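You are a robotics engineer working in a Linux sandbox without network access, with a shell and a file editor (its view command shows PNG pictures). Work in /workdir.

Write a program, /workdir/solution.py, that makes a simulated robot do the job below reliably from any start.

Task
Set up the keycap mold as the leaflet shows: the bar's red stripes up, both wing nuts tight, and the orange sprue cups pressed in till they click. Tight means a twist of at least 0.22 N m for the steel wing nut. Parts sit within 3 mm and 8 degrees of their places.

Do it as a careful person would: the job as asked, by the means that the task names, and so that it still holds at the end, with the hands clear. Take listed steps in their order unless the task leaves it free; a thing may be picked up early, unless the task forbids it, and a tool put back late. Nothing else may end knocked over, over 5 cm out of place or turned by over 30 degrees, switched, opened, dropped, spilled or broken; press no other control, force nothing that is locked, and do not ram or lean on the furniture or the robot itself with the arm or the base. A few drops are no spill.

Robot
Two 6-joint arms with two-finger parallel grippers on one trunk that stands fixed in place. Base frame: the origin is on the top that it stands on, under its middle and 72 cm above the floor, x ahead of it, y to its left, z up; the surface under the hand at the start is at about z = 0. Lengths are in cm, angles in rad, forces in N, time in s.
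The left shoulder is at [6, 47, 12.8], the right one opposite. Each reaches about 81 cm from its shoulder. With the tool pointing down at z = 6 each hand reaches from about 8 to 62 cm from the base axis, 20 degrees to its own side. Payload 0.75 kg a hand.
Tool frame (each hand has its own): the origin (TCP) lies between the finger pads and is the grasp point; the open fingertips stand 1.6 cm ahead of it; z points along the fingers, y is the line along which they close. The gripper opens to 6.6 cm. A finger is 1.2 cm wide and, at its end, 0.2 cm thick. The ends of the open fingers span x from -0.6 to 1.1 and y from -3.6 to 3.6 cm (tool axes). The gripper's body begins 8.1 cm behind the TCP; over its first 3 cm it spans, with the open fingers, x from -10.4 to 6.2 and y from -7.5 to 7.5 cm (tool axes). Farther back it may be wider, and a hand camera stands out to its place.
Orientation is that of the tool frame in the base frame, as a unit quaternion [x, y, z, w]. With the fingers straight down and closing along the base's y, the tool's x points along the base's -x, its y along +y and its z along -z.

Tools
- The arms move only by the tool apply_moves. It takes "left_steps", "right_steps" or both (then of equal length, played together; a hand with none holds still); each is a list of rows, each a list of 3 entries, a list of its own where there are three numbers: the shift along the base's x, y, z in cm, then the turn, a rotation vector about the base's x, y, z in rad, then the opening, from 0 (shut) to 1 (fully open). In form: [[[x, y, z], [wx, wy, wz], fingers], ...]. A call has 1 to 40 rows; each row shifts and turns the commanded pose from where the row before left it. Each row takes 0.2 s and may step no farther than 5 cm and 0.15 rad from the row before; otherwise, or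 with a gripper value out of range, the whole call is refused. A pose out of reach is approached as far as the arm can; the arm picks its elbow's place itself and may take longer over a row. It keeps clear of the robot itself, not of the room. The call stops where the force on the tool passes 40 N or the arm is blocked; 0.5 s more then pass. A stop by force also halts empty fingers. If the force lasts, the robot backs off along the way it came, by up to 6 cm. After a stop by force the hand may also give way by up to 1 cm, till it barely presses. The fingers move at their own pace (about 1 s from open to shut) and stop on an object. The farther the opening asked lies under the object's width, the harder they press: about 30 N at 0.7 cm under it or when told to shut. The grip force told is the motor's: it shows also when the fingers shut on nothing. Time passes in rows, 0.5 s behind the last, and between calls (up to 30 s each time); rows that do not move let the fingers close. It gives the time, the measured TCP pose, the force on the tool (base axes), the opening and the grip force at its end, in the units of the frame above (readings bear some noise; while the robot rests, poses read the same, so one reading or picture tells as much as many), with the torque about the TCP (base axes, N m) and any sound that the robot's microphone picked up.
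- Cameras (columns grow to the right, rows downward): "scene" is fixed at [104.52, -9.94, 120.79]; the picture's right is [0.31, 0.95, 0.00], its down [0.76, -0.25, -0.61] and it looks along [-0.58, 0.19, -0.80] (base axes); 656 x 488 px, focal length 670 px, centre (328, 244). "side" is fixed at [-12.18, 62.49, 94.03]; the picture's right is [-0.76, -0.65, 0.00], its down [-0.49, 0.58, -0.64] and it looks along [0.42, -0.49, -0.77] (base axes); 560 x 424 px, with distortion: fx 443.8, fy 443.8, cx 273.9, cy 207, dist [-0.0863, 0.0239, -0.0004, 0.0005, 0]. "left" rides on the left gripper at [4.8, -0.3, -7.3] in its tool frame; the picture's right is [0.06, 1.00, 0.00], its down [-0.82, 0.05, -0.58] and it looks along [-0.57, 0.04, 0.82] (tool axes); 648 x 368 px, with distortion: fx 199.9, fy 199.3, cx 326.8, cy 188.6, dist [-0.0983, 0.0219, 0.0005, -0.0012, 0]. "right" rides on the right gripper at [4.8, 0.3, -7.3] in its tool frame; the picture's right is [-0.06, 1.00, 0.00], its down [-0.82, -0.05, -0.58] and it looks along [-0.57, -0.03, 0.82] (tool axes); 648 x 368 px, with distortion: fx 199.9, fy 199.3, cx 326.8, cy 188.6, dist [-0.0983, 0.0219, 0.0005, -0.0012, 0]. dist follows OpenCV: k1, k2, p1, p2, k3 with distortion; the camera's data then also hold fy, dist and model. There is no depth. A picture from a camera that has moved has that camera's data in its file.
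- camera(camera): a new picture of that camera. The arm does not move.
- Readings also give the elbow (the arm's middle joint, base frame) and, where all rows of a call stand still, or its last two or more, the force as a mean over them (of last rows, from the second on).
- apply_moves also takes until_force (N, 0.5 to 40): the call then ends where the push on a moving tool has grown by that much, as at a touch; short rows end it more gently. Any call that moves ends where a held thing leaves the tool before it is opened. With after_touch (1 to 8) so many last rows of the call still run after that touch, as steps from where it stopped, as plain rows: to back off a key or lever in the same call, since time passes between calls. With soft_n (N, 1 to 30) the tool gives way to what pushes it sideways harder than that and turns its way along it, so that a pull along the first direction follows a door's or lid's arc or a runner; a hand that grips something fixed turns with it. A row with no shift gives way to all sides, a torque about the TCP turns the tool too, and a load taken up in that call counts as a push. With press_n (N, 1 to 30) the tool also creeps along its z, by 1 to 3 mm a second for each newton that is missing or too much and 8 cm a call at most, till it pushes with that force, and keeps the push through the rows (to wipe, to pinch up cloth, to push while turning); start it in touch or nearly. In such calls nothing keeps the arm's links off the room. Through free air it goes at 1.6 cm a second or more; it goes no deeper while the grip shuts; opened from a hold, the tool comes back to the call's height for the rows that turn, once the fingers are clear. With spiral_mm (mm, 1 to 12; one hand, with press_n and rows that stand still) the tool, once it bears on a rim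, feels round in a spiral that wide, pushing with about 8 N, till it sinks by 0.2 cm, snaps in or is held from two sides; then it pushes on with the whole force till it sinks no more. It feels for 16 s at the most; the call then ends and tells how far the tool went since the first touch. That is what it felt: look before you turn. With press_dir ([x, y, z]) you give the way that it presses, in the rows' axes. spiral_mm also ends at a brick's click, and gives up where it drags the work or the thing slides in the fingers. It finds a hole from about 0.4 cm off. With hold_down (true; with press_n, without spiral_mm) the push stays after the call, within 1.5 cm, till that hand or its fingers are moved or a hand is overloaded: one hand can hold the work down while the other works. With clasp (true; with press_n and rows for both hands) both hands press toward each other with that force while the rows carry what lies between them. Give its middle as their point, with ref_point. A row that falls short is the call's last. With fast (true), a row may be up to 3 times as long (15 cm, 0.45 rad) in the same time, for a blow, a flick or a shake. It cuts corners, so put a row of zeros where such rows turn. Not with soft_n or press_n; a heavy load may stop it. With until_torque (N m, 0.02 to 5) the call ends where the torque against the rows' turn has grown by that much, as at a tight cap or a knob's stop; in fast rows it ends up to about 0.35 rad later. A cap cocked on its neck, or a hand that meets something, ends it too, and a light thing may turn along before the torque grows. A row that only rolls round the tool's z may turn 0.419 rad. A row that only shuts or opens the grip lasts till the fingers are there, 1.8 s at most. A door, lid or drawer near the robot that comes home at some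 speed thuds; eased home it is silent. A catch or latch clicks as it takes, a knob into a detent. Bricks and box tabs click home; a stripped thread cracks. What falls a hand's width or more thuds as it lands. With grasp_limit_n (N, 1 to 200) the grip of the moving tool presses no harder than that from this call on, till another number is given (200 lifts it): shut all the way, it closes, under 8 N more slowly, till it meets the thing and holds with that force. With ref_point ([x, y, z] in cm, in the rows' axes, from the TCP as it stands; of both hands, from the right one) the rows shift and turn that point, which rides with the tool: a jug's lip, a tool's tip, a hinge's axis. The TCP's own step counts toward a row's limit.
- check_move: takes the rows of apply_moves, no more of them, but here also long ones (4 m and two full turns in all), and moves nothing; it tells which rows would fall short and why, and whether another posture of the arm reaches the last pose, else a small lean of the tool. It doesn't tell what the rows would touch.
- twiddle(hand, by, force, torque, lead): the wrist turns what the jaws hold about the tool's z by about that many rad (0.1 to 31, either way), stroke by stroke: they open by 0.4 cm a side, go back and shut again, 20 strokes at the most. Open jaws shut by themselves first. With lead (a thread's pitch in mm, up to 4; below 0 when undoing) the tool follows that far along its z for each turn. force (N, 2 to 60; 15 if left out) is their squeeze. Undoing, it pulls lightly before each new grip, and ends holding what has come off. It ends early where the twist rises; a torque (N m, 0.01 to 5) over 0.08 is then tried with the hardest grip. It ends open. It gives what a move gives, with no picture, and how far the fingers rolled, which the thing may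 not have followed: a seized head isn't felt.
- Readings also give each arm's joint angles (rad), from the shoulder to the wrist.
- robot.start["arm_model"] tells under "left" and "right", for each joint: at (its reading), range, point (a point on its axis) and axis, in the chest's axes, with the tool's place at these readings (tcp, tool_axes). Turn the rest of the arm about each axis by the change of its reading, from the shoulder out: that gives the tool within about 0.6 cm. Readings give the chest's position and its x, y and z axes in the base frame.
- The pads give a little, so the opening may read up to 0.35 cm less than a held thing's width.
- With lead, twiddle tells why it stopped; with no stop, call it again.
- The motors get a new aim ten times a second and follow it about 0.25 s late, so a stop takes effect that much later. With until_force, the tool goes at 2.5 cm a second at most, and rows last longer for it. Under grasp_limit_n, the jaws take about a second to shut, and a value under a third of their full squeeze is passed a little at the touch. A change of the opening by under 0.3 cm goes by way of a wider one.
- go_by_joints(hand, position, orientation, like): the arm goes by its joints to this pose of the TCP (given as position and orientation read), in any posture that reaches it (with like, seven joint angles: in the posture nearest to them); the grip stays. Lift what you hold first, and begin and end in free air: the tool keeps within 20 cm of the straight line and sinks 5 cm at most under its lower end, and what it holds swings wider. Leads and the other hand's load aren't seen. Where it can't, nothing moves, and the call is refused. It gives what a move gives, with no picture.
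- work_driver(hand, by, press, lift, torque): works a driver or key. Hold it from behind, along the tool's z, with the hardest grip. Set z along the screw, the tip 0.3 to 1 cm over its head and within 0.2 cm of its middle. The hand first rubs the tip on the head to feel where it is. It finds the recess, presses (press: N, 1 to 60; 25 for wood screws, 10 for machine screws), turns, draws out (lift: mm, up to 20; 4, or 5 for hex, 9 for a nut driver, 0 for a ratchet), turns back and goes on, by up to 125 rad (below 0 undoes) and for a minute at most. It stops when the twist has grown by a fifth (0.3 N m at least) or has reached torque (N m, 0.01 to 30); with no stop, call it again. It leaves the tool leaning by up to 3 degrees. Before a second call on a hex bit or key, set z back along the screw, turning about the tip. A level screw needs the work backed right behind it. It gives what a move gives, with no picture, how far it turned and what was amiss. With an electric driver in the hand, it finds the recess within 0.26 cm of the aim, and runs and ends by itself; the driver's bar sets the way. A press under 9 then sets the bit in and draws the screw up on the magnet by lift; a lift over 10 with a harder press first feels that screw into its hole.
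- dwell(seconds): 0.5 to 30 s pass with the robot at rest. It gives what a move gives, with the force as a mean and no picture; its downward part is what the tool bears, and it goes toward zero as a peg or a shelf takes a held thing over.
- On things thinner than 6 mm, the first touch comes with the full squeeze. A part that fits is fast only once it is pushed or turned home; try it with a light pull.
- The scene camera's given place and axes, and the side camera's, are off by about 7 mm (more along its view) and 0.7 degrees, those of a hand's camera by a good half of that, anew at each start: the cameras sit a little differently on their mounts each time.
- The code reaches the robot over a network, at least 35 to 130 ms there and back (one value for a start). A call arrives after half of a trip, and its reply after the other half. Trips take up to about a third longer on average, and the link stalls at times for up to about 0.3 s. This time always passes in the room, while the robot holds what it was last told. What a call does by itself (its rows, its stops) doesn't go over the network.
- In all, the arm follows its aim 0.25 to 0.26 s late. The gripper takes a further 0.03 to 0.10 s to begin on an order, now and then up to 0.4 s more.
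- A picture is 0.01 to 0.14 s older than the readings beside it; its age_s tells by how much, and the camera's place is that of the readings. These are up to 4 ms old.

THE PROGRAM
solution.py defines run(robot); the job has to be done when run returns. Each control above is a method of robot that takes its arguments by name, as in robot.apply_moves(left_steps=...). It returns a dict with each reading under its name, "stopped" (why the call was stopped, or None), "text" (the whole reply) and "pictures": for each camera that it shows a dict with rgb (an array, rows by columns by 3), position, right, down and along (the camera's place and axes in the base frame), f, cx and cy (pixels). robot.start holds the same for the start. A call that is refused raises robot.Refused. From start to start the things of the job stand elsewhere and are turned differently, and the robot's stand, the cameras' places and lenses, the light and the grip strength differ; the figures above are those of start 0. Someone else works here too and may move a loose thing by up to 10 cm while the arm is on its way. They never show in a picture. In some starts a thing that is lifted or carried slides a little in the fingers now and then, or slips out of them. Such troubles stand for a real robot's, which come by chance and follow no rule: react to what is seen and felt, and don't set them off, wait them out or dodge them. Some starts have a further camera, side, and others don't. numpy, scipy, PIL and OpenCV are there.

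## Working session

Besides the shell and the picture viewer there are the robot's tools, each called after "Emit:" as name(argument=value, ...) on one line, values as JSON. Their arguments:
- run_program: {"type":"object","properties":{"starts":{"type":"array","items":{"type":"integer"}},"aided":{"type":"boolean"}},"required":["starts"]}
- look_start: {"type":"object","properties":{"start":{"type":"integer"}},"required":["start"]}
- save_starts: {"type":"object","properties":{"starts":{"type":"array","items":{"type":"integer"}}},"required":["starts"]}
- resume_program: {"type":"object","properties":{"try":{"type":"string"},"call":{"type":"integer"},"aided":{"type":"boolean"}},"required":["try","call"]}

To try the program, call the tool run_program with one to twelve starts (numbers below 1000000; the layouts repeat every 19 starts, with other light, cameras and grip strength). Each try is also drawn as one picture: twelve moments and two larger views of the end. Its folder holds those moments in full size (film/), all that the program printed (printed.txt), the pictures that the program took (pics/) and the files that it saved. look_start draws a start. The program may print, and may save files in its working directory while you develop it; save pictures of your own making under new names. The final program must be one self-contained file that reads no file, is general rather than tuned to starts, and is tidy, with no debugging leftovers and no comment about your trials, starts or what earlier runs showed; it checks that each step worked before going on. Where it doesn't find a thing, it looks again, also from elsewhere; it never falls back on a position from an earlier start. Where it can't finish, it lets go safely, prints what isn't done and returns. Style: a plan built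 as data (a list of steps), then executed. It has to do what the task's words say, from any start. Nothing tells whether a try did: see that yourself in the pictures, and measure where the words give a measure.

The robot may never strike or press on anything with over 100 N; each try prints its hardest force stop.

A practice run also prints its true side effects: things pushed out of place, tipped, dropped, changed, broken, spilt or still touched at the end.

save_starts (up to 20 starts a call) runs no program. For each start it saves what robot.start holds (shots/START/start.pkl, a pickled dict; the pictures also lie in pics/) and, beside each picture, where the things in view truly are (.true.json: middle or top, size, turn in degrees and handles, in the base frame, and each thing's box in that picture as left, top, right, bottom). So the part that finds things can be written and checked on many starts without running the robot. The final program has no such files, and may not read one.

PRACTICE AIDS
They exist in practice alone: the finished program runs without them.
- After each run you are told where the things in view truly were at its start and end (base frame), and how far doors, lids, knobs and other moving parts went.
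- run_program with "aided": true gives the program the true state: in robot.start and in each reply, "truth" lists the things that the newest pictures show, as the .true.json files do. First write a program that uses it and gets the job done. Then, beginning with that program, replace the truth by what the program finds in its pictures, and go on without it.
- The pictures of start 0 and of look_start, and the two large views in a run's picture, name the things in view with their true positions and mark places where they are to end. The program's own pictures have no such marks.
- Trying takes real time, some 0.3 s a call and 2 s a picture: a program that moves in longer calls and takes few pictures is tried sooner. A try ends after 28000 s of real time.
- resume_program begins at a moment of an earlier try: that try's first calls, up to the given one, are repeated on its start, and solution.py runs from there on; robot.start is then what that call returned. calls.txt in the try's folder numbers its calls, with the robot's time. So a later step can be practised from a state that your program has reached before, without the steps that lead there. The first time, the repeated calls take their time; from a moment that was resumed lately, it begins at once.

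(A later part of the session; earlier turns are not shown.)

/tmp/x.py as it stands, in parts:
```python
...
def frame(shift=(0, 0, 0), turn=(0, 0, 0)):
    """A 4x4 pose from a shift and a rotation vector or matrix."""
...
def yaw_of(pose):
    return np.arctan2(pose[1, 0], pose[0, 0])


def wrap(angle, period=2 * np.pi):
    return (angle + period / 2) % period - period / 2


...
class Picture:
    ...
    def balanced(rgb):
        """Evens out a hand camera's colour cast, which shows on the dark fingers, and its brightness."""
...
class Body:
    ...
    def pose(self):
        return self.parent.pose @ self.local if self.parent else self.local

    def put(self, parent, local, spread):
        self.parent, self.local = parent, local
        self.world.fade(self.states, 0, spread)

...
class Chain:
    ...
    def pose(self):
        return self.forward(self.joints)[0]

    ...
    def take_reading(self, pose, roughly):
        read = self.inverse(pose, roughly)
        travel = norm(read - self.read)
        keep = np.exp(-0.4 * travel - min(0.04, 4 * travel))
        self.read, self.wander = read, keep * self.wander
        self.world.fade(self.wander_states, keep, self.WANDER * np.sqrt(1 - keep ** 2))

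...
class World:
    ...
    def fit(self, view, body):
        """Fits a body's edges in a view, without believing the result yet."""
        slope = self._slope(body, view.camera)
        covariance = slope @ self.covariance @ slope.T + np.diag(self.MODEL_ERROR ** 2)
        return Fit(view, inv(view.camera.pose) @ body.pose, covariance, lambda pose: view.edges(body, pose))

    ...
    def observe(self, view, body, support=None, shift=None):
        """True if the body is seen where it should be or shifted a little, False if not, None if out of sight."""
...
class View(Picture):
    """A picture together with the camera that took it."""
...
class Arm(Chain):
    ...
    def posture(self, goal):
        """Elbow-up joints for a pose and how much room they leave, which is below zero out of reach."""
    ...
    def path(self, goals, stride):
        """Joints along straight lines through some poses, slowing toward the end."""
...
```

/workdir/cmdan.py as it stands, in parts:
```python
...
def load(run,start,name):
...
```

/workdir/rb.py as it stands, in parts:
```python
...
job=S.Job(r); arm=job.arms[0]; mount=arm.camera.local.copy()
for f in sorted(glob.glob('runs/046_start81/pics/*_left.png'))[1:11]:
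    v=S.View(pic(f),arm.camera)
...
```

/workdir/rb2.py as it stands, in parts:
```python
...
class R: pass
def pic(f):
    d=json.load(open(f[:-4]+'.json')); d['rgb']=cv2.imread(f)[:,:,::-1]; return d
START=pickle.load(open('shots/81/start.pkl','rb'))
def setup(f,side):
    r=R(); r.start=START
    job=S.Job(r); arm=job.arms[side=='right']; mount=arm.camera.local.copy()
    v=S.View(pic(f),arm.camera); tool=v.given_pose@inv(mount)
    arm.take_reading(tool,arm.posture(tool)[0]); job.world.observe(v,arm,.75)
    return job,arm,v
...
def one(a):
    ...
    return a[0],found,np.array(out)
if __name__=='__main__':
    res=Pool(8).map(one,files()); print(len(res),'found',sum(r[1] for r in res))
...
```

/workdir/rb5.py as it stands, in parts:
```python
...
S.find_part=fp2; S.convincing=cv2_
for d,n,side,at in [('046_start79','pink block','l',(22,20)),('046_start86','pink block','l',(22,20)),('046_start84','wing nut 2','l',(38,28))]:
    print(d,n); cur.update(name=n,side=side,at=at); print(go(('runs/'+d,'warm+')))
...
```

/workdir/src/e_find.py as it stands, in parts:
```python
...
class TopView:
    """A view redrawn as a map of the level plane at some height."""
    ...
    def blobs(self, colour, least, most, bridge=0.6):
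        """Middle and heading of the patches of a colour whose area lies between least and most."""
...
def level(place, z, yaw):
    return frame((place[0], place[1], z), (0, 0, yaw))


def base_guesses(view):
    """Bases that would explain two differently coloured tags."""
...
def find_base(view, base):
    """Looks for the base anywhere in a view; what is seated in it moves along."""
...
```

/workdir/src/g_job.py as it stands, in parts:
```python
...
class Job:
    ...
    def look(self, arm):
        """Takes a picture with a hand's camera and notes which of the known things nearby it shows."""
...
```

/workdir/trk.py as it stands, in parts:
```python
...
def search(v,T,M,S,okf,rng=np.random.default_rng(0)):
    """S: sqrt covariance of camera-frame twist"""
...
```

Emit:
run_program(starts=[90,91,92,93,94,95,96,97,98,99,120,121])

```text
start 90: the program ran to its end; ended at 780 s after 678 calls; force stops 0; side effects: none; picture: runs/051_start90/film.png
truly, at the start (base frame, cm): pink mold block middle [22.2, 20.5, 2.0], turned -86.0 degrees; small mold core middle [29.7, -25.5, 1.7], turned -93.0 degrees; teal mold block middle [26.2, 29.0, 2.0], turned -89.0 degrees; large mold core middle [21.7, -18.5, 1.7], turned -89.0 degrees; yellow mold block middle [30.2, 22.5, 2.0], turned -87.0 degrees; medium mold core middle [29.2, -17.5, 1.7], turned -91.0 degrees; mold clamp bar middle [18.7, 1.5, 2.3], turned -90.0 degrees; steel wing nut middle [38.2, 24.5, 1.9], turned -90.0 degrees; steel wing nut middle [38.2, 31.5, 1.9], turned -90.0 degrees; sprue cup middle [38.2, -22.5, 2.0], turned -90.0 degrees; sprue cup middle [38.2, -27.8, 2.0], turned -90.0 degrees; sprue cup middle [38.2, -33.1, 2.0], turned -90.0 degrees; mold clamp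 base middle [27.2, 1.5, 4.3], turned -90.0 degrees; keycap mold board middle [30.7, 1.5, 1.0], turned -90.0 degrees; yellow tray middle [27.2, -50.5, 1.5], turned -90.0 degrees; keycap mold leaflet middle [58.2, 43.5, 13.3], turned -90.0 degrees
truly, at the end (base frame, cm): pink mold block middle [27.3, 7.5, 3.2], turned -90.0 degrees; small mold core middle [27.3, 7.5, 4.5], turned -90.0 degrees; teal mold block middle [27.2, 1.6, 3.2], turned -90.0 degrees; large mold core middle [27.2, 1.6, 4.5], turned -90.0 degrees; yellow mold block middle [27.2, -4.5, 3.2], turned -90.0 degrees; medium mold core middle [27.3, -4.5, 4.5], turned -90.0 degrees; mold clamp bar middle [27.2, 1.4, 5.7], turned -90.0 degrees; steel wing nut middle [27.2, -9.7, 7.0], turned -170.0 degrees; steel wing nut middle [27.3, 12.7, 7.0], turned 119.0 degrees; sprue cup middle [27.2, 7.4, 6.5], turned -21.0 degrees; sprue cup middle [27.2, 1.4, 6.5], turned -77.0 degrees; sprue cup middle [27.2, -4.6, 6.5], turned -110.0 degrees; yellow tray middle [27.2, -50.5, 1.5], turned -90.0 degrees; keycap mold leaflet middle [58.2, 43.5, 13.3], turned -90.0 degrees; mold clamp base middle [27.2, 1.5, 4.3], turned -90.0 degrees; keycap mold board middle [30.7, 1.5, 1.0], turned -90.0 degrees
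The mold is set up.

start 91: the program ran to its end; ended at 742 s after 669 calls; force stops 0; side effects: none; picture: runs/051_start91/film.png
truly, at the start (base frame, cm): pink mold block middle [22.2, 20.5, 2.0], turned -86.0 degrees; small mold core middle [29.7, -25.5, 1.7], turned -93.0 degrees; teal mold block middle [26.2, 29.0, 2.0], turned -89.0 degrees; large mold core middle [21.7, -18.5, 1.7], turned -89.0 degrees; yellow mold block middle [30.2, 22.5, 2.0], turned -87.0 degrees; medium mold core middle [29.2, -17.5, 1.7], turned -91.0 degrees; mold clamp bar middle [18.7, 1.5, 2.3], turned -90.0 degrees; steel wing nut middle [38.2, 24.5, 1.9], turned -90.0 degrees; steel wing nut middle [38.2, 31.5, 1.9], turned -90.0 degrees; sprue cup middle [38.2, -22.5, 2.0], turned -90.0 degrees; sprue cup middle [38.2, -27.8, 2.0], turned -90.0 degrees; sprue cup middle [38.2, -33.1, 2.0], turned -90.0 degrees; mold clamp base middle [27.2, 1.5, 4.3], turned -90.0 degrees; keycap mold board middle [30.7, 1.5, 1.0], turned -90.0 degrees; yellow tray middle [27.2, -50.5, 1.5], turned -90.0 degrees; keycap mold leaflet middle [58.2, 43.5, 13.3], turned -90.0 degrees
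truly, at the end (base frame, cm): pink mold block middle [27.2, 7.5, 3.2], turned -90.0 degrees; small mold core middle [27.2, 7.4, 4.5], turned -90.0 degrees; teal mold block middle [27.2, 1.6, 3.2], turned -90.0 degrees; large mold core middle [27.1, 1.5, 4.5], turned -90.0 degrees; yellow mold block middle [27.1, -4.5, 3.2], turned -90.0 degrees; medium mold core middle [27.1, -4.5, 4.5], turned -90.0 degrees; mold clamp bar middle [27.1, 1.5, 5.7], turned -90.0 degrees; steel wing nut middle [27.2, -9.7, 7.0], turned -145.0 degrees; steel wing nut middle [27.3, 12.7, 7.0], turned 114.0 degrees; sprue cup middle [27.1, -4.5, 6.5], turned -106.0 degrees; sprue cup middle [27.2, 7.5, 6.5], turned -30.0 degrees; sprue cup middle [27.1, 1.5, 6.5], turned -105.0 degrees; yellow tray middle [27.2, -50.5, 1.5], turned -90.0 degrees; keycap mold leaflet middle [58.2, 43.5, 13.3], turned -90.0 degrees; mold clamp base middle [27.2, 1.5, 4.3], turned -90.0 degrees; keycap mold board middle [30.7, 1.5, 1.0], turned -90.0 degrees
The mold is set up.

start 92: the program ran to its end; ended at 762 s after 674 calls; force stops 0; side effects: none; picture: runs/051_start92/film.png
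truly, at the start (base frame, cm): pink mold block middle [22.2, 20.5, 2.0], turned -86.0 degrees; small mold core middle [29.7, -25.5, 1.7], turned -93.0 degrees; teal mold block middle [26.2, 29.0, 2.0], turned -89.0 degrees; large mold core middle [21.7, -18.5, 1.7], turned -89.0 degrees; yellow mold block middle [30.2, 22.5, 2.0], turned -87.0 degrees; medium mold core middle [29.2, -17.5, 1.7], turned -91.0 degrees; mold clamp bar middle [18.7, 1.5, 2.3], turned -90.0 degrees; steel wing nut middle [38.2, 24.5, 1.9], turned -90.0 degrees; steel wing nut middle [38.2, 31.5, 1.9], turned -90.0 degrees; sprue cup middle [38.2, -22.5, 2.0], turned -90.0 degrees; sprue cup middle [38.2, -27.8, 2.0], turned -90.0 degrees; sprue cup middle [38.2, -33.1, 2.0], turned -90.0 degrees; mold clamp base middle [27.2, 1.5, 4.3], turned -90.0 degrees; keycap mold board middle [30.7, 1.5, 1.0], turned -90.0 degrees; yellow tray middle [27.2, -50.5, 1.5], turned -90.0 degrees; keycap mold leaflet middle [58.2, 43.5, 13.3], turned -90.0 degrees
truly, at the end (base frame, cm): pink mold block middle [27.2, 7.6, 3.2], turned -90.0 degrees; small mold core middle [27.2, 7.5, 4.5], turned -90.0 degrees; teal mold block middle [27.2, 1.5, 3.2], turned -90.0 degrees; large mold core middle [27.2, 1.6, 4.5], turned -90.0 degrees; yellow mold block middle [27.2, -4.4, 3.2], turned -90.0 degrees; medium mold core middle [27.2, -4.5, 4.5], turned -90.0 degrees; mold clamp bar middle [27.2, 1.5, 5.7], turned -90.0 degrees; steel wing nut middle [27.2, 12.8, 7.0], turned 117.0 degrees; steel wing nut middle [27.2, -9.6, 7.0], turned -158.0 degrees; sprue cup middle [27.2, 1.5, 6.5], turned -91.0 degrees; sprue cup middle [27.2, -4.5, 6.5], turned -78.0 degrees; sprue cup middle [27.3, 7.5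, 6.5], turned -19.0 degrees; yellow tray middle [27.2, -50.5, 1.5], turned -90.0 degrees; keycap mold leaflet middle [58.2, 43.5, 13.3], turned -90.0 degrees; mold clamp base middle [27.2, 1.6, 4.3], turned -90.0 degrees; keycap mold board middle [30.7, 1.5, 1.0], turned -90.0 degrees
Trying to run down the wing nut 1: the wing nut 1 is not where it was
Trying to run down the wing nut 1: the wing nut 1 is not where it was
The mold is set up.

start 93: the program ran to its end; ended at 789 s after 689 calls; force stops 0; side effects: none; picture: runs/051_start93/film.png
truly, at the start (base frame, cm): pink mold block middle [22.2, 20.5, 2.0], turned -86.0 degrees; small mold core middle [29.7, -25.5, 1.7], turned -93.0 degrees; teal mold block middle [26.2, 29.0, 2.0], turned -89.0 degrees; large mold core middle [21.7, -18.5, 1.7], turned -89.0 degrees; yellow mold block middle [30.2, 22.5, 2.0], turned -87.0 degrees; medium mold core middle [29.2, -17.5, 1.7], turned -91.0 degrees; mold clamp bar middle [18.7, 1.5, 2.3], turned -90.0 degrees; steel wing nut middle [38.2, 24.5, 1.9], turned -90.0 degrees; steel wing nut middle [38.2, 31.5, 1.9], turned -90.0 degrees; sprue cup middle [38.2, -22.5, 2.0], turned -90.0 degrees; sprue cup middle [38.2, -27.8, 2.0], turned -90.0 degrees; sprue cup middle [38.2, -33.1, 2.0], turned -90.0 degrees; mold clamp base middle [27.2, 1.5, 4.3], turned -90.0 degrees; keycap mold board middle [30.7, 1.5, 1.0], turned -90.0 degrees; yellow tray middle [27.2, -50.5, 1.5], turned -90.0 degrees; keycap mold leaflet middle [58.2, 43.5, 13.3], turned -90.0 degrees
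truly, at the end (base frame, cm): pink mold block middle [27.3, 7.6, 3.2], turned -90.0 degrees; small mold core middle [27.2, 7.5, 4.5], turned -90.0 degrees; teal mold block middle [27.1, 1.6, 3.2], turned -90.0 degrees; large mold core middle [27.1, 1.5, 4.5], turned -90.0 degrees; yellow mold block middle [27.1, -4.4, 3.2], turned -90.0 degrees; medium mold core middle [27.1, -4.5, 4.5], turned -90.0 degrees; mold clamp bar middle [27.2, 1.4, 5.7], turned -90.0 degrees; steel wing nut middle [27.2, 12.7, 7.0], turned 125.0 degrees; steel wing nut middle [27.2, -9.7, 7.0], turned -152.0 degrees; sprue cup middle [27.2, 7.4, 6.5], turned -14.0 degrees; sprue cup middle [27.2, 1.4, 6.5], turned -91.0 degrees; sprue cup middle [27.2, -4.6, 6.5], turned -106.0 degrees; yellow tray middle [27.2, -50.5, 1.5], turned -90.0 degrees; keycap mold leaflet middle [58.2, 43.5, 13.3], turned -90.0 degrees; mold clamp base middle [27.2, 1.5, 4.3], turned -90.0 degrees; keycap mold board middle [30.7, 1.5, 1.0], turned -90.0 degrees
The mold is set up.

start 94: the program ran to its end; ended at 782 s after 668 calls; force stops 0; side effects: none; picture: runs/051_start94/film.png
truly, at the start (base frame, cm): pink mold block middle [22.2, 20.5, 2.0], turned -86.0 degrees; small mold core middle [29.7, -25.5, 1.7], turned -93.0 degrees; teal mold block middle [26.2, 29.0, 2.0], turned -89.0 degrees; large mold core middle [21.7, -18.5, 1.7], turned -89.0 degrees; yellow mold block middle [30.2, 22.5, 2.0], turned -87.0 degrees; medium mold core middle [29.2, -17.5, 1.7], turned -91.0 degrees; mold clamp bar middle [18.7, 1.5, 2.3], turned -90.0 degrees; steel wing nut middle [38.2, 24.5, 1.9], turned -90.0 degrees; steel wing nut middle [38.2, 31.5, 1.9], turned -90.0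 degrees; sprue cup middle [38.2, -22.5, 2.0], turned -90.0 degrees; sprue cup middle [38.2, -27.8, 2.0], turned -90.0 degrees; sprue cup middle [38.2, -33.1, 2.0], turned -90.0 degrees; mold clamp base middle [27.2, 1.5, 4.3], turned -90.0 degrees; keycap mold board middle [30.7, 1.5, 1.0], turned -90.0 degrees; yellow tray middle [27.2, -50.5, 1.5], turned -90.0 degrees; keycap mold leaflet middle [58.2, 43.5, 13.3], turned -90.0 degrees
truly, at the end (base frame, cm): pink mold block middle [27.3, 7.5, 3.2], turned -90.0 degrees; small mold core middle [27.2, 7.4, 4.5], turned -90.0 degrees; teal mold block middle [27.3, 1.6, 3.2], turned -90.0 degrees; large mold core middle [27.2, 1.5, 4.5], turned -90.0 degrees; yellow mold block middle [27.2, -4.4, 3.2], turned -90.0 degrees; medium mold core middle [27.2, -4.5, 4.5], turned -90.0 degrees; mold clamp bar middle [27.1, 1.5, 5.7], turned -90.0 degrees; steel wing nut middle [27.3, 12.7, 7.0], turned 117.0 degrees; steel wing nut middle [27.2, -9.7, 7.0], turned -150.0 degrees; sprue cup middle [27.2, 7.5, 6.5], turned 19.0 degrees; sprue cup middle [27.1, 1.5, 6.5], turned -79.0 degrees; sprue cup middle [27.1, -4.5, 6.5], turned -89.0 degrees; yellow tray middle [27.2, -50.5, 1.5], turned -90.0 degrees; keycap mold leaflet middle [58.2, 43.5, 13.3], turned -90.0 degrees; mold clamp base middle [27.2, 1.5, 4.3], turned -90.0 degrees; keycap mold board middle [30.7, 1.5, 1.0], turned -90.0 degrees
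Trying to put in the sprue cup 3: the sprue cup 3 is not where it was
The mold is set up.

start 95: the program ran to its end; ended at 749 s after 636 calls; force stops 0; side effects: none; picture: runs/051_start95/film.png
truly, at the start (base frame, cm): pink mold block middle [22.2, 20.5, 2.0], turned -86.0 degrees; small mold core middle [29.7, -25.5, 1.7], turned -93.0 degrees; teal mold block middle [26.2, 29.0, 2.0], turned -89.0 degrees; large mold core middle [21.7, -18.5, 1.7], turned -89.0 degrees; yellow mold block middle [30.2, 22.5, 2.0], turned -87.0 degrees; medium mold core middle [29.2, -17.5, 1.7], turned -91.0 degrees; mold clamp bar middle [18.7, 1.5, 2.3], turned -90.0 degrees; steel wing nut middle [38.2, 24.5, 1.9], turned -90.0 degrees; steel wing nut middle [38.2, 31.5, 1.9], turned -90.0 degrees; sprue cup middle [38.2, -22.5, 2.0], turned -90.0 degrees; sprue cup middle [38.2, -27.8, 2.0], turned -90.0 degrees; sprue cup middle [38.2, -33.1, 2.0], turned -90.0 degrees; mold clamp base middle [27.2, 1.5, 4.3], turned -90.0 degrees; keycap mold board middle [30.7, 1.5, 1.0], turned -90.0 degrees; yellow tray middle [27.2, -50.5, 1.5], turned -90.0 degrees; keycap mold leaflet middle [58.6, 37.7, 13.3], turned -91.0 degrees
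truly, at the end (base frame, cm): pink mold block middle [27.2, 7.6, 3.2], turned -90.0 degrees; small mold core middle [27.2, 7.5, 4.5], turned -90.0 degrees; teal mold block middle [27.2, 1.6, 3.2], turned -90.0 degrees; large mold core middle [27.2, 1.5, 4.5], turned -90.0 degrees; yellow mold block middle [27.2, -4.5, 3.2], turned -90.0 degrees; medium mold core middle [27.2, -4.5, 4.5], turned -90.0 degrees; mold clamp bar middle [27.1, 1.4, 5.7], turned -90.0 degrees; steel wing nut middle [27.2, -9.7, 7.0], turned -160.0 degrees; steel wing nut middle [27.3, 12.7, 7.0], turned 119.0 degrees; sprue cup middle [27.2, 7.4, 6.5], turned -19.0 degrees; sprue cup middle [27.1, 1.4, 6.5], turned -81.0 degrees; sprue cup middle [27.1, -4.6, 6.5], turned -97.0 degrees; yellow tray middle [27.2, -50.5, 1.5], turned -90.0 degrees; keycap mold leaflet middle [58.6, 37.7, 13.3], turned -91.0 degrees; mold clamp base middle [27.2, 1.5, 4.3], turned -90.0 degrees; keycap mold board middle [30.7, 1.5, 1.0], turned -90.0 degrees
Trying to put in the wing nut 1: the wing nut 1 is not where it was
The mold is set up.

start 96: the program ran to its end; ended at 770 s after 654 calls; force stops 0; side effects: none; picture: runs/051_start96/film.png
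truly, at the start (base frame, cm): pink mold block middle [22.2, 20.5, 2.0], turned -86.0 degrees; small mold core middle [29.7, -25.5, 1.7], turned -93.0 degrees; teal mold block middle [26.2, 29.0, 2.0], turned -89.0 degrees; large mold core middle [21.7, -18.5, 1.7], turned -89.0 degrees; yellow mold block middle [30.2, 22.5, 2.0], turned -87.0 degrees; medium mold core middle [29.2, -17.5, 1.7], turned -91.0 degrees; mold clamp bar middle [18.7, 1.5, 2.3], turned -90.0 degrees; steel wing nut middle [38.2, 24.5, 1.9], turned -90.0 degrees; steel wing nut middle [38.2, 31.5, 1.9], turned -90.0 degrees; sprue cup middle [38.2, -22.5, 2.0], turned -90.0 degrees; sprue cup middle [38.2, -27.8, 2.0], turned -90.0 degrees; sprue cup middle [38.2, -33.1, 2.0], turned -90.0 degrees; mold clamp base middle [27.2, 1.5, 4.3], turned -90.0 degrees; keycap mold board middle [30.7, 1.5, 1.0], turned -90.0 degrees; yellow tray middle [27.2, -50.5, 1.5], turned -90.0 degrees
truly, at the end (base frame, cm): pink mold block middle [27.2, 7.5, 3.2], turned -90.0 degrees; small mold core middle [27.2, 7.5, 4.5], turned -90.0 degrees; teal mold block middle [27.2, 1.5, 3.2], turned -90.0 degrees; large mold core middle [27.1, 1.5, 4.5], turned -90.0 degrees; yellow mold block middle [27.2, -4.4, 3.2], turned -90.0 degrees; medium mold core middle [27.2, -4.5, 4.5], turned -90.0 degrees; mold clamp bar middle [27.2, 1.4, 5.7], turned -90.0 degrees; steel wing nut middle [27.2, 12.7, 7.0], turned 117.0 degrees; steel wing nut middle [27.2, -9.7, 7.0], turned -161.0 degrees; sprue cup middle [27.3, 7.4, 6.5], turned -67.0 degrees; sprue cup middle [27.2, 1.4, 6.5], turned -76.0 degrees; sprue cup middle [27.2, -4.6, 6.5], turned -96.0 degrees; yellow tray middle [27.2, -50.5, 1.5], turned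 -90.0 degrees; mold clamp base middle [27.2, 1.5, 4.3], turned -90.0 degrees; keycap mold leaflet middle [58.3, 49.4, 13.3], turned -91.0 degrees; keycap mold board middle [30.7, 1.5, 1.0], turned -90.0 degrees
The mold is set up.

start 97: the program ran to its end; ended at 801 s after 696 calls; force stops 0; side effects: none; picture: runs/051_start97/film.png
truly, at the start (base frame, cm): pink mold block middle [22.2, 20.5, 2.0], turned -86.0 degrees; small mold core middle [29.7, -25.5, 1.7], turned -93.0 degrees; teal mold block middle [26.2, 29.0, 2.0], turned -89.0 degrees; large mold core middle [21.7, -18.5, 1.7], turned -89.0 degrees; yellow mold block middle [30.2, 22.5, 2.0], turned -87.0 degrees; medium mold core middle [29.2, -17.5, 1.7], turned -91.0 degrees; mold clamp bar middle [18.7, 1.5, 2.3], turned -90.0 degrees; steel wing nut middle [38.2, 24.5, 1.9], turned -90.0 degrees; steel wing nut middle [38.2, 31.5, 1.9], turned -90.0 degrees; sprue cup middle [38.2, -22.5, 2.0], turned -90.0 degrees; sprue cup middle [38.2, -27.8, 2.0], turned -90.0 degrees; sprue cup middle [38.2, -33.1, 2.0], turned -90.0 degrees; mold clamp base middle [27.2, 1.5, 4.3], turned -90.0 degrees; keycap mold board middle [30.7, 1.5, 1.0], turned -90.0 degrees; yellow tray middle [27.2, -50.5, 1.5], turned -90.0 degrees; keycap mold leaflet middle [58.7, 43.4, 13.3], turned -89.0 degrees
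truly, at the end (base frame, cm): pink mold block middle [27.2, 7.6, 3.2], turned -90.0 degrees; small mold core middle [27.2, 7.6, 4.5], turned -91.0 degrees; teal mold block middle [27.2, 1.6, 3.2], turned -90.0 degrees; large mold core middle [27.2, 1.6, 4.5], turned -90.0 degrees; yellow mold block middle [27.2, -4.4, 3.2], turned -90.0 degrees; medium mold core middle [27.2, -4.5, 4.5], turned -91.0 degrees; mold clamp bar middle [27.2, 1.5, 5.7], turned -90.0 degrees; steel wing nut middle [27.3, 12.7, 7.0], turned 119.0 degrees; steel wing nut middle [27.2, -9.7, 7.0], turned 177.0 degrees; sprue cup middle [27.2, -4.5, 6.5], turned -97.0 degrees; sprue cup middle [27.2, 7.5, 6.5], turned -44.0 degrees; sprue cup middle [27.2, 1.5, 6.5], turned -95.0 degrees; yellow tray middle [27.2, -50.5, 1.5], turned -90.0 degrees; keycap mold leaflet middle [58.7, 43.4, 13.3], turned -89.0 degrees; mold clamp base middle [27.2, 1.5, 4.3], turned -90.0 degrees; keycap mold board middle [30.7, 1.5, 1.0], turned -90.0 degrees
Trying to put in the yellow block: the yellow block is not where it was
The mold is set up.

start 98: the program ran to its end; ended at 740 s after 661 calls; force stops 0; side effects: none; picture: runs/051_start98/film.png
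truly, at the start (base frame, cm): pink mold block middle [22.2, 20.5, 2.0], turned -86.0 degrees; small mold core middle [29.7, -25.5, 1.7], turned -93.0 degrees; teal mold block middle [26.2, 29.0, 2.0], turned -89.0 degrees; large mold core middle [21.7, -18.5, 1.7], turned -89.0 degrees; yellow mold block middle [30.2, 22.5, 2.0], turned -87.0 degrees; medium mold core middle [29.2, -17.5, 1.7], turned -91.0 degrees; mold clamp bar middle [18.7, 1.5, 2.3], turned -90.0 degrees; steel wing nut middle [38.2, 24.5, 1.9], turned -90.0 degrees; steel wing nut middle [38.2, 31.5, 1.9], turned -90.0 degrees; sprue cup middle [38.2, -22.5, 2.0], turned -90.0 degrees; sprue cup middle [38.2, -27.8, 2.0], turned -90.0 degrees; sprue cup middle [38.2, -33.1, 2.0], turned -90.0 degrees; mold clamp base middle [27.2, 1.5, 4.3], turned -90.0 degrees; keycap mold board middle [30.7, 1.5, 1.0], turned -90.0 degrees; yellow tray middle [27.2, -50.5, 1.5], turned -90.0 degrees; keycap mold leaflet middle [58.8, 43.5, 13.3], turned -90.0 degrees
truly, at the end (base frame, cm): pink mold block middle [27.2, 7.5, 3.2], turned -90.0 degrees; small mold core middle [27.2, 7.5, 4.5], turned -90.0 degrees; teal mold block middle [27.2, 1.6, 3.2], turned -90.0 degrees; large mold core middle [27.2, 1.6, 4.5], turned -90.0 degrees; yellow mold block middle [27.2, -4.4, 3.2], turned -90.0 degrees; medium mold core middle [27.2, -4.5, 4.5], turned -90.0 degrees; mold clamp bar middle [27.1, 1.5, 5.7], turned -90.0 degrees; steel wing nut middle [27.2, -9.7, 7.0], turned -170.0 degrees; steel wing nut middle [27.3, 12.7, 7.0], turned 121.0 degrees; sprue cup middle [27.2, 7.5, 6.5], turned -65.0 degrees; sprue cup middle [27.1, 1.5, 6.5], turned -73.0 degrees; sprue cup middle [27.1, -4.5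, 6.5], turned -84.0 degrees; yellow tray middle [27.2, -50.5, 1.5], turned -90.0 degrees; keycap mold leaflet middle [58.8, 43.5, 13.3], turned -90.0 degrees; mold clamp base middle [27.2, 1.5, 4.3], turned -90.0 degrees; keycap mold board middle [30.7, 1.5, 1.0], turned -90.0 degrees
The mold is set up.

start 99: the program ran to its end; ended at 811 s after 693 calls; force stops 0; side effects: none; picture: runs/051_start99/film.png
truly, at the start (base frame, cm): pink mold block middle [22.2, 20.5, 2.0], turned -86.0 degrees; small mold core middle [29.7, -25.5, 1.7], turned -93.0 degrees; teal mold block middle [26.2, 29.0, 2.0], turned -89.0 degrees; large mold core middle [21.7, -18.5, 1.7], turned -89.0 degrees; yellow mold block middle [30.2, 22.5, 2.0], turned -87.0 degrees; medium mold core middle [29.2, -17.5, 1.7], turned -91.0 degrees; mold clamp bar middle [18.7, 1.5, 2.3], turned -90.0 degrees; steel wing nut middle [38.2, 24.5, 1.9], turned -90.0 degrees; steel wing nut middle [38.2, 31.5, 1.9], turned -90.0 degrees; sprue cup middle [38.2, -22.5, 2.0], turned -90.0 degrees; sprue cup middle [38.2, -27.8, 2.0], turned -90.0 degrees; sprue cup middle [38.2, -33.1, 2.0], turned -90.0 degrees; mold clamp base middle [27.2, 1.5, 4.3], turned -90.0 degrees; keycap mold board middle [30.7, 1.5, 1.0], turned -90.0 degrees; yellow tray middle [27.2, -50.5, 1.5], turned -90.0 degrees; keycap mold leaflet middle [58.7, 41.5, 13.3], turned -90.0 degrees
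truly, at the end (base frame, cm): pink mold block middle [27.2, 7.5, 3.2], turned -90.0 degrees; small mold core middle [27.2, 7.4, 4.5], turned -90.0 degrees; teal mold block middle [27.2, 1.6, 3.2], turned -90.0 degrees; large mold core middle [27.2, 1.6, 4.5], turned -90.0 degrees; yellow mold block middle [27.2, -4.5, 3.2], turned -90.0 degrees; medium mold core middle [27.1, -4.4, 4.5], turned -90.0 degrees; mold clamp bar middle [27.2, 1.4, 5.7], turned -90.0 degrees; steel wing nut middle [27.1, -9.7, 7.0], turned 177.0 degrees; steel wing nut middle [27.3, 12.7, 7.0], turned 125.0 degrees; sprue cup middle [27.2, 7.4, 6.5], turned -47.0 degrees; sprue cup middle [27.2, 1.4, 6.5], turned -87.0 degrees; sprue cup middle [27.1, -4.6, 6.5], turned -91.0 degrees; yellow tray middle [27.2, -50.5, 1.5], turned -90.0 degrees; keycap mold leaflet middle [58.7, 41.5, 13.3], turned -90.0 degrees; mold clamp base middle [27.2, 1.5, 4.3], turned -90.0 degrees; keycap mold board middle [30.7, 1.5, 1.0], turned -90.0 degrees
The mold is set up.

start 120: the program ran to its end; ended at 846 s after 685 calls; force stops 0; side effects: none; picture: runs/051_start120/film.png
truly, at the start (base frame, cm): pink mold block middle [22.2, 20.5, 2.0], turned -86.0 degrees; small mold core middle [29.7, -25.5, 1.7], turned -93.0 degrees; teal mold block middle [26.2, 29.0, 2.0], turned -89.0 degrees; large mold core middle [21.7, -18.5, 1.7], turned -89.0 degrees; yellow mold block middle [30.2, 22.5, 2.0], turned -87.0 degrees; medium mold core middle [29.2, -17.5, 1.7], turned -91.0 degrees; mold clamp bar middle [18.7, 1.5, 2.3], turned -90.0 degrees; steel wing nut middle [38.2, 24.5, 1.9], turned -90.0 degrees; steel wing nut middle [38.2, 31.5, 1.9], turned -90.0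 degrees; sprue cup middle [38.2, -22.5, 2.0], turned -90.0 degrees; sprue cup middle [38.2, -27.8, 2.0], turned -90.0 degrees; sprue cup middle [38.2, -33.1, 2.0], turned -90.0 degrees; mold clamp base middle [27.2, 1.5, 4.3], turned -90.0 degrees; keycap mold board middle [30.7, 1.5, 1.0], turned -90.0 degrees; yellow tray middle [27.2, -50.5, 1.5], turned -90.0 degrees; keycap mold leaflet middle [58.1, 40.0, 13.3], turned -90.0 degrees
truly, at the end (base frame, cm): pink mold block middle [27.3, 7.5, 3.2], turned -90.0 degrees; small mold core middle [27.2, 7.4, 4.5], turned -90.0 degrees; teal mold block middle [27.2, 1.6, 3.2], turned -90.0 degrees; large mold core middle [27.2, 1.5, 4.5], turned -90.0 degrees; yellow mold block middle [27.2, -4.4, 3.2], turned -90.0 degrees; medium mold core middle [27.2, -4.5, 4.5], turned -90.0 degrees; mold clamp bar middle [27.2, 1.4, 5.7], turned -90.0 degrees; steel wing nut middle [27.1, -9.7, 7.0], turned -174.0 degrees; steel wing nut middle [27.3, 12.7, 7.0], turned 118.0 degrees; sprue cup middle [27.2, -4.6, 6.5], turned -104.0 degrees; sprue cup middle [27.2, 7.4, 6.5], turned -25.0 degrees; sprue cup middle [27.2, 1.4, 6.5], turned -76.0 degrees; yellow tray middle [27.2, -50.5, 1.5], turned -90.0 degrees; keycap mold leaflet middle [58.1, 40.0, 13.3], turned -90.0 degrees; mold clamp base middle [27.2, 1.5, 4.3], turned -90.0 degrees; keycap mold board middle [30.7, 1.5, 1.0], turned -90.0 degrees
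Trying to put in the core for the yellow block: the core for the yellow block is not where it was
The mold is set up.

start 121: the program ran to its end; ended at 799 s after 688 calls; force stops 0; side effects: none; picture: runs/051_start121/film.png
truly, at the start (base frame, cm): pink mold block middle [22.2, 20.5, 2.0], turned -86.0 degrees; small mold core middle [29.7, -25.5, 1.7], turned -93.0 degrees; teal mold block middle [26.2, 29.0, 2.0], turned -89.0 degrees; large mold core middle [21.7, -18.5, 1.7], turned -89.0 degrees; yellow mold block middle [30.2, 22.5, 2.0], turned -87.0 degrees; medium mold core middle [29.2, -17.5, 1.7], turned -91.0 degrees; mold clamp bar middle [18.7, 1.5, 2.3], turned -90.0 degrees; steel wing nut middle [38.2, 24.5, 1.9], turned -90.0 degrees; steel wing nut middle [38.2, 31.5, 1.9], turned -90.0 degrees; sprue cup middle [38.2, -22.5, 2.0], turned -90.0 degrees; sprue cup middle [38.2, -27.8, 2.0], turned -90.0 degrees; sprue cup middle [38.2, -33.1, 2.0], turned -90.0 degrees; mold clamp base middle [27.2, 1.5, 4.3], turned -90.0 degrees; keycap mold board middle [30.7, 1.5, 1.0], turned -90.0 degrees; yellow tray middle [27.2, -50.5, 1.5], turned -90.0 degrees; keycap mold leaflet middle [58.8, 45.6, 13.3], turned -90.0 degrees
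truly, at the end (base frame, cm): pink mold block middle [27.2, 7.4, 3.2], turned -90.0 degrees; small mold core middle [27.2, 7.5, 4.5], turned -89.0 degrees; teal mold block middle [27.3, 1.5, 3.2], turned -90.0 degrees; large mold core middle [27.3, 1.5, 4.5], turned -91.0 degrees; yellow mold block middle [27.2, -4.5, 3.2], turned -90.0 degrees; medium mold core middle [27.2, -4.5, 4.5], turned -90.0 degrees; mold clamp bar middle [27.1, 1.5, 5.7], turned -90.0 degrees; steel wing nut middle [27.2, 12.7, 7.0], turned 116.0 degrees; steel wing nut middle [27.1, -9.7, 7.0], turned -164.0 degrees; sprue cup middle [27.1, 7.5, 6.5], turned -20.0 degrees; sprue cup middle [27.1, 1.5, 6.5], turned -87.0 degrees; sprue cup middle [27.1, -4.5, 6.5], turned -86.0 degrees; yellow tray middle [27.2, -50.5, 1.5], turned -90.0 degrees; mold clamp base middle [27.2, 1.5, 4.3], turned -90.0 degrees; keycap mold leaflet middle [58.8, 45.6, 13.3], turned -90.0 degrees; keycap mold board middle [30.7, 1.5, 1.0], turned -90.0 degrees
The mold is set up.
```

```bash
cd /workdir && python3 - <<'E'
import glob,re,ast,numpy as np,cv2
from collections import defaultdict
D=defaultdict(list)
for f in sorted(glob.glob('runs/0[1-4]*/printed.txt')):
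    if int(f[5:8])<26: continue
    cur=None
    for l in open(f):
        if l.startswith('== STEP'): cur=l.split('call')[0][8:]; n=l
        if l.startswith('   fine') and '[(' in l:
            tr=ast.literal_eval(l[l.index('[('):]); tw=float(l.split()[2])
            d={('R' if t[0][1]<0 else 'L'):t[1] for t in tr}
            D[f[5:-12],n.strip()[8:]].append((float(l.split()[1]),tw,d))
for k,v in list(D.items())[:40]:
    print(k[0],k[1][-14:],'truth at start',v[0][2],'last',v[-1][2],'n',len(v),'turns %.2f-%.2f'%(v[0][0],v[-1][0]),'tw',v[-1][1])
E
python3 tw.py 037_start54 037_start55 037_start58 | cut -c1-260; python3 - <<'E'
L=[l.split() for l in open('/workdir/runs/051_start92/calls.txt') if l[0].isdigit()]
print([(L[i][0],L[i][1]) for i in range(1,len(L)) if 190<float(L[i][1])<450 and float(L[i][1])-float(L[i-1][1])>3.2])
E
```

```text
027_start36 nut 2 call 363 truth at start {'L': 31.0, 'R': -7.0} last {'L': 124.0, 'R': -7.0} n 75 turns 5.54-6.30 tw 0.57
027_start36 nut 1 call 452 truth at start {'L': 124.0, 'R': -7.0} last {'L': 124.0, 'R': -155.0} n 53 turns 5.52-5.96 tw 0.52
027_start36 nut 2 call 514 truth at start {'L': 124.0, 'R': -155.0} last {'L': 123.0, 'R': -155.0} n 13 turns 6.28-6.30 tw 0.91
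027_start37 nut 1 call 359 truth at start {'R': -4.0, 'L': 28.0} last {'R': 108.0, 'L': 28.0} n 73 turns 5.52-6.22 tw 0.54
027_start37 nut 2 call 449 truth at start {'R': 108.0, 'L': 28.0} last {'R': 109.0, 'L': -21.0} n 27 turns 5.55-5.70 tw 0.54
027_start37 nut 1 call 487 truth at start {'R': 109.0, 'L': -22.0} last {'R': 107.0, 'L': -22.0} n 8 turns 6.20-6.23 tw 0.82
027_start38 nut 1 call 381 truth at start {'R': -12.0, 'L': 26.0} last {'R': 106.0, 'L': 26.0} n 71 turns 5.53-6.23 tw 0.53
027_start38 nut 2 call 475 truth at start {'R': 106.0, 'L': 26.0} last {'R': 107.0, 'L': -24.0} n 28 turns 5.56-5.72 tw 0.49
027_start38 nut 1 call 512 truth at start {'R': 107.0, 'L': -25.0} last {'R': 105.0, 'L': -25.0} n 8 turns 6.20-6.24 tw 0.85
027_start39 nut 2 call 377 truth at start {'L': 36.0, 'R': -6.0} last {'L': 127.0, 'R': -6.0} n 74 turns 5.52-6.29 tw 0.54
027_start39 nut 1 call 463 truth at start {'L': 127.0, 'R': -6.0} last {'L': 127.0, 'R': -164.0} n 54 turns 5.52-5.98 tw 0.56
027_start39 nut 2 call 526 truth at start {'L': 127.0, 'R': -164.0} last {'L': 126.0, 'R': -164.0} n 8 turns 6.27-6.29 tw 0.82
027_start40 nut 2 call 379 truth at start {'R': -2.0, 'L': 34.0} last {'R': -2.0, 'L': 125.0} n 74 turns 5.53-6.30 tw 0.54
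027_start40 nut 1 call 467 truth at start {'R': -2.0, 'L': 124.0} last {'R': -145.0, 'L': 124.0} n 59 turns 5.51-5.92 tw 0.47
027_start40 nut 2 call 547 truth at start {'R': -145.0, 'L': 124.0} last {'R': -145.0, 'L': 124.0} n 6 turns 6.28-6.30 tw 0.86
027_start41 nut 1 call 362 truth at start {'R': -3.0, 'L': 32.0} last {'R': 99.0, 'L': 32.0} n 75 turns 5.51-6.24 tw 0.55
027_start41 nut 2 call 452 truth at start {'R': 99.0, 'L': 32.0} last {'R': 101.0, 'L': -22.0} n 29 turns 5.54-5.71 tw 0.54
027_start41 nut 1 call 492 truth at start {'R': 101.0, 'L': -23.0} last {'R': 100.0, 'L': -23.0} n 7 turns 6.22-6.24 tw 0.85
## runs/037_start54  r1 ..........5.52 h5.18  r2 ..........5.46 5.53 h5.28 
  t2 n108 5.54> 6.20 6.25 6.27 6.29 >6.33 T64,70,54 F4 off0.26 z0.60 g1.97 h5.07 
  t1 n79 5.52> 5.56 5.71 5.78 5.86 >5.96 T56,51,54 F3 off0.20 z0.44 g2.00 h5.16 
  t2 n12 6.30> 6.32 6.32 6.33 6.33 >6.33 T93,85,99 F2 off0.25 z0.59 g1.97 h5.19
## runs/037_start55  r1 ..........5.53 h5.18  r2 ..........5.47 5.54 h5.21 
  t2 n98 5.55> 6.20 6.22 6.26 6.30 >6.30 T59,56,54 F3 off0.26 z0.44 g1.97 h5.09 
  t1 n85 5.53> 5.55 5.73 5.81 5.89 >6.00 T59,54,56 F4 off0.25 z0.66 g2.03 h5.11 
  t2 n11 6.28> 6.29 6.29 6.30 6.30 >6.30 T84,87,75 F2 off0.18 z0.56 g1.97 h5.2
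## runs/037_start58  r1 ..........5.52 h5.14  r2 ..........5.48 5.55 h5.27 
  t2 n103 5.54> 6.21 6.23 6.27 6.29 >6.32 T61,60,59 F4 off0.22 z0.65 g2.00 h5.08 
  t1 n75 5.51> 5.53 5.72 5.79 5.89 >5.95 T52,49,51 F4 off0.22 z0.59 g1.98 h5.15 
  t2 n11 6.29> 6.31 6.32 6.32 6.32 >6.32 T55,75,63 F2 off0.25 z0.59 g1.96 h5.18
[('157', '198.7'), ('158', '202.5'), ('178', '222.0'), ('198', '247.4'), ('211', '265.6'), ('213', '271.3'), ('238', '305.9'), ('240', '311.6')]
```

```bash
cd /workdir && python3 - <<'E'
import cv2,glob,numpy as np,os,json
fs=[f for f in sorted(glob.glob('runs/051_start92/pics/*.png')) if not os.path.basename(f).startswith('000')]
z=[json.load(open(f[:-4]+'.json'))['position'][2] for f in fs]
ks=[i for i in range(30,len(fs)) if z[i]>25]; print(ks,[fs[k][-14:] for k in ks])
rows=[]
for k in ks[:2]:
    ims=[]
    for f in fs[k-3:k]+[fs[k+1]]:
        im=cv2.resize(cv2.imread(f)[70:250,230:430],None,fx=1.8,fy=1.8,interpolation=cv2.INTER_CUBIC); cv2.putText(im,os.path.basename(f),(5,18),0,0.6,(0,255,255),2); ims.append(im)
    rows.append(np.hstack(ims))
cv2.imwrite('chk051.png',np.vstack(rows))
E
```

```text
[63, 90, 99] ['s/170_left.png', '/245_right.png', '/274_right.png']
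```

View /workdir/chk051.png

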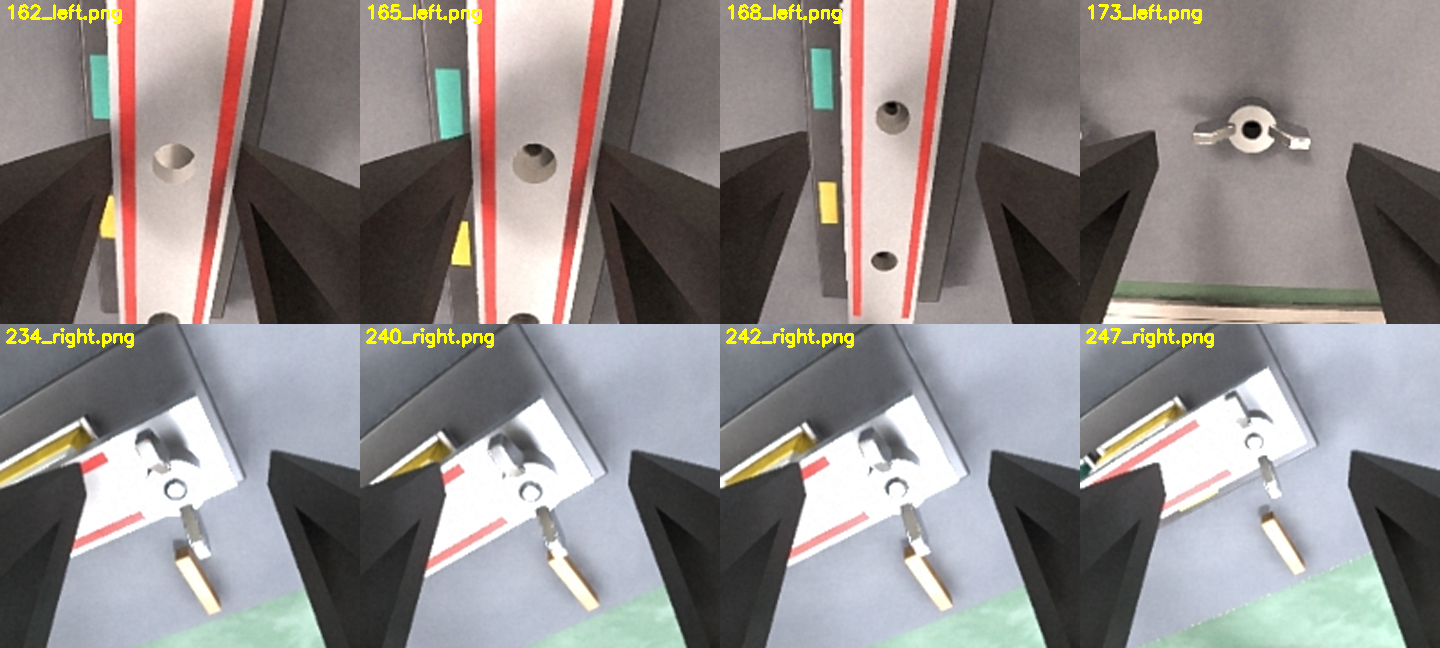

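```bash
cd /workdir && python3 - <<'E'
import glob,re,numpy as np
for f in sorted(glob.glob('runs/037*/printed.txt')+glob.glob('runs/048*/printed.txt')):
    cur=None; v={'1':[],'2':[]}
    for l in open(f):
        if l.startswith('== STEP'): cur=l.split('nut ')[1][0] if ('run down' in l or 'tighten' in l) else None
        m=cur and re.search('winu%s:(\\d+)'%cur,l)
        if m: v[cur].append(int(m[1]))
    if v['1']: print(f[5:-12],[(min(x),int(np.median(x))) for x in v.values()],end='; ')
E
cat > rb6.py <<'E'
from rb2 import *
def run(d,k,lo,hi,gain=1):
    r=R(); r.start=START; job=S.Job(r); arm=job.arms[k]; mount=arm.camera.local.copy(); nut=job.nuts[0]; out=[]
    for f in sorted(glob.glob('runs/%s/pics/*_%s.png'%(d,arm.name)))[1:]:
        n=int(os.path.basename(f)[:3]); p=pic(f); p['rgb']=np.clip(p['rgb']*float(gain),0,255)
        if job.base.known and not lo<=n<=hi: continue
        v=S.View(p,arm.camera); tool=v.given_pose@inv(mount); arm.take_reading(tool,arm.posture(tool)[0]); arm.look=lambda:v
        if not job.base.known:
            job.world.observe(v,arm,.75); assert S.find_base(v,job.base); job.bar.put(job.base,S.frame((0,0,S.CORE_TOP)),(.05,.05,.02,.003,.003,.005)); arm.shape.gap=5.0
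            continue
        nut.local=None; job.look(arm)
        if p['position'][2]>25: continue
        x=np.sign((inv(job.base.pose)@arm.pose)[0,3])*S.STUD_SPAN; fits=[]
        for yaw in np.arange(0,3.1,np.pi/8):
            nut.put(job.base,S.level((x,0),5.45,yaw),(.03,.03,.2,.003,.003,.15)); fit=job.world.fit(v,nut)
            fits.append((fit.support*(fit.surprise<7),S.yaw_of(arm.camera.pose@fit.pose)))
        s,y=max(fits); out.append((s,max([0]+[a for a,b in fits if abs(S.wrap(b-y,np.pi))>.35])))
    A=np.array(out); print(d,k,gain,len(A),'right',np.percentile(A[:,0],[0,10,50,100]),'wrong',np.percentile(A[:,1],[0,50,90,100]),'least lead',(A[:,0]-A[:,1]).min().round(2),flush=True)
if __name__=='__main__':
    Pool(2).starmap(run,[('051_start92',1,215,520,1),('051_start92',1,215,520,1.15),('051_start92',0,300,600,1),('046_start84',1,215,520,1),('046_start84',0,300,580,1),('046_start81',0,300,580,1.15)])
E
echo; OMP_NUM_THREADS=1 python3 rb6.py
```

```text
037_start54 [(56, 68), (52, 78)]; 037_start55 [(58, 75), (58, 79)]; 037_start56 [(63, 69), (59, 73)]; 037_start57 [(57, 69), (58, 74)]; 037_start58 [(60, 71), (64, 75)]; 037_start59 [(58, 67), (59, 74)]; 037_start60 [(50, 69), (63, 75)]; 037_start61 [(52, 66), (50, 70)]; 037_start62 [(56, 65), (62, 74)]; 037_start63 [(53, 63), (61, 69)]; 037_start64 [(52, 65), (58, 70)]; 037_start65 [(51, 69), (62, 75)]; 048_start77 [(46, 62), (59, 75)]; 048_start78 [(47, 61), (47, 75)]; 048_start84 [(45, 60), (51, 62)]; 
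046_start84 1 1 24 right [0.61 0.62 0.67 0.77] wrong [0.31 0.4  0.51 0.56] least lead 0.09
051_start92 0 1 28 right [0.63 0.66 0.74 0.85] wrong [0.28 0.35 0.44 0.52] least lead 0.28
046_start81 0 1.15 24 right [0.67 0.69 0.79 0.87] wrong [0.29 0.36 0.48 0.56] least lead 0.29
046_start84 0 1 30 right [0.57 0.61 0.69 0.84] wrong [0.22 0.36 0.46 0.57] least lead 0.12multiprocessing.pool.RemoteTraceback: 
"""
Traceback (most recent call last):
  File "/workdir/rb6.py", line 9, in run
    job.world.observe(v,arm,.75); assert S.find_base(v,job.base); job.bar.put(job.base,S.frame((0,0,S.CORE_TOP)),(.05,.05,.02,.003,.003,.005)); arm.shape.gap=5.0
                                         ~~~~~~~~~~~^^^^^^^^^^^^
AssertionError
"""

The above exception was the direct cause of the following exception:

Traceback (most recent call last):
  File "/workdir/rb6.py", line 20, in <module>
    Pool(2).starmap(run,[('051_start92',1,215,520,1),('051_start92',1,215,520,1.15),('051_start92',0,300,600,1),('046_start84',1,215,520,1),('046_start84',0,300,580,1),('046_start81',0,300,580,1.15)])
    ~~~~~~~~~~~~~~~^^^^^^^^^^^^^^^^^^^^^^^^^^^^^^^^^^^^^^^^^^^^^^^^^^^^^^^^^^^^^^^^^^^^^^^^^^^^^^^^^^^^^^^^^^^^^^^^^^^^^^^^^^^^^^^^^^^^^^^^^^^^^^^^^^^^^^^^^^^^^^^^^^^^^^^^^^^^^^^^^^^^^^^^^^^^^^^^^^^^^
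AssertionError
```

```bash
cd /workdir && cat > rb7.py <<'E'
from rb2 import *
f=sorted(glob.glob('runs/051_start92/pics/*_right.png'))[1]; print(one((f,'right')))
rgb=np.float32(pic(f)['rgb']); print('gain',rgb.sum((0,1))/S.Picture.balanced(rgb).sum((0,1)))
job,arm,v=setup(f,'right'); top=S.TopView(v,2.1)
print('tags',[(c,p.round(1).tolist()) for c in S.LENGTHS for p,_ in top.blobs(c,.8,8,bridge=0)])
for shape,pose in S.base_guesses(v):
    job.base.shape=shape; job.base.put(None,pose,(1.0,1.0,.01,.001,.001,.08)); fit=job.world.fit(v,job.base)
    if fit.support>.6: print('   ',list(shape.stations),pose[:2,3],fit.count,round(fit.support,2),round(fit.surprise,1))
cv2.imwrite('chk052.png',cv2.resize(cv2.imread(f)[:190,180:620],None,fx=2,fy=2,interpolation=cv2.INTER_CUBIC))
for d in sorted(glob.glob('runs/051_start*')):
    print(d[-3:],[one((sorted(glob.glob(d+'/pics/*_%s.png'%s))[1],s))[1] for s in ('left','right')],end=' ')
E
OMP_NUM_THREADS=1 python3 rb7.py
```

```text
('runs/051_start92/pics/004_right.png', False, array([[ 49.93,   0.1 , 178.42,   0.  , 255.  , 255.  , 246.  ],
       [174.67,   0.31, 160.71,   0.44, 172.  , 254.  , 255.  ],
       [ 34.73,   0.04, 179.98,   0.  , 254.  , 254.  , 253.  ]]))
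gain [1.38 1.4  1.44]
tags [('pink', [19.1, -3.4]), ('pink', [19.1, 6.7]), ('teal', [26.7, 27.6])]
120 [True, True] 121 [True, True] t90 [True, True] t91 [True, True] t92 [True, False] t93 [True, True] t94 [True, True] t95 [True, True] t96 [True, True] t97 [True, True] t98 [True, True] t99 [True, True] 
```

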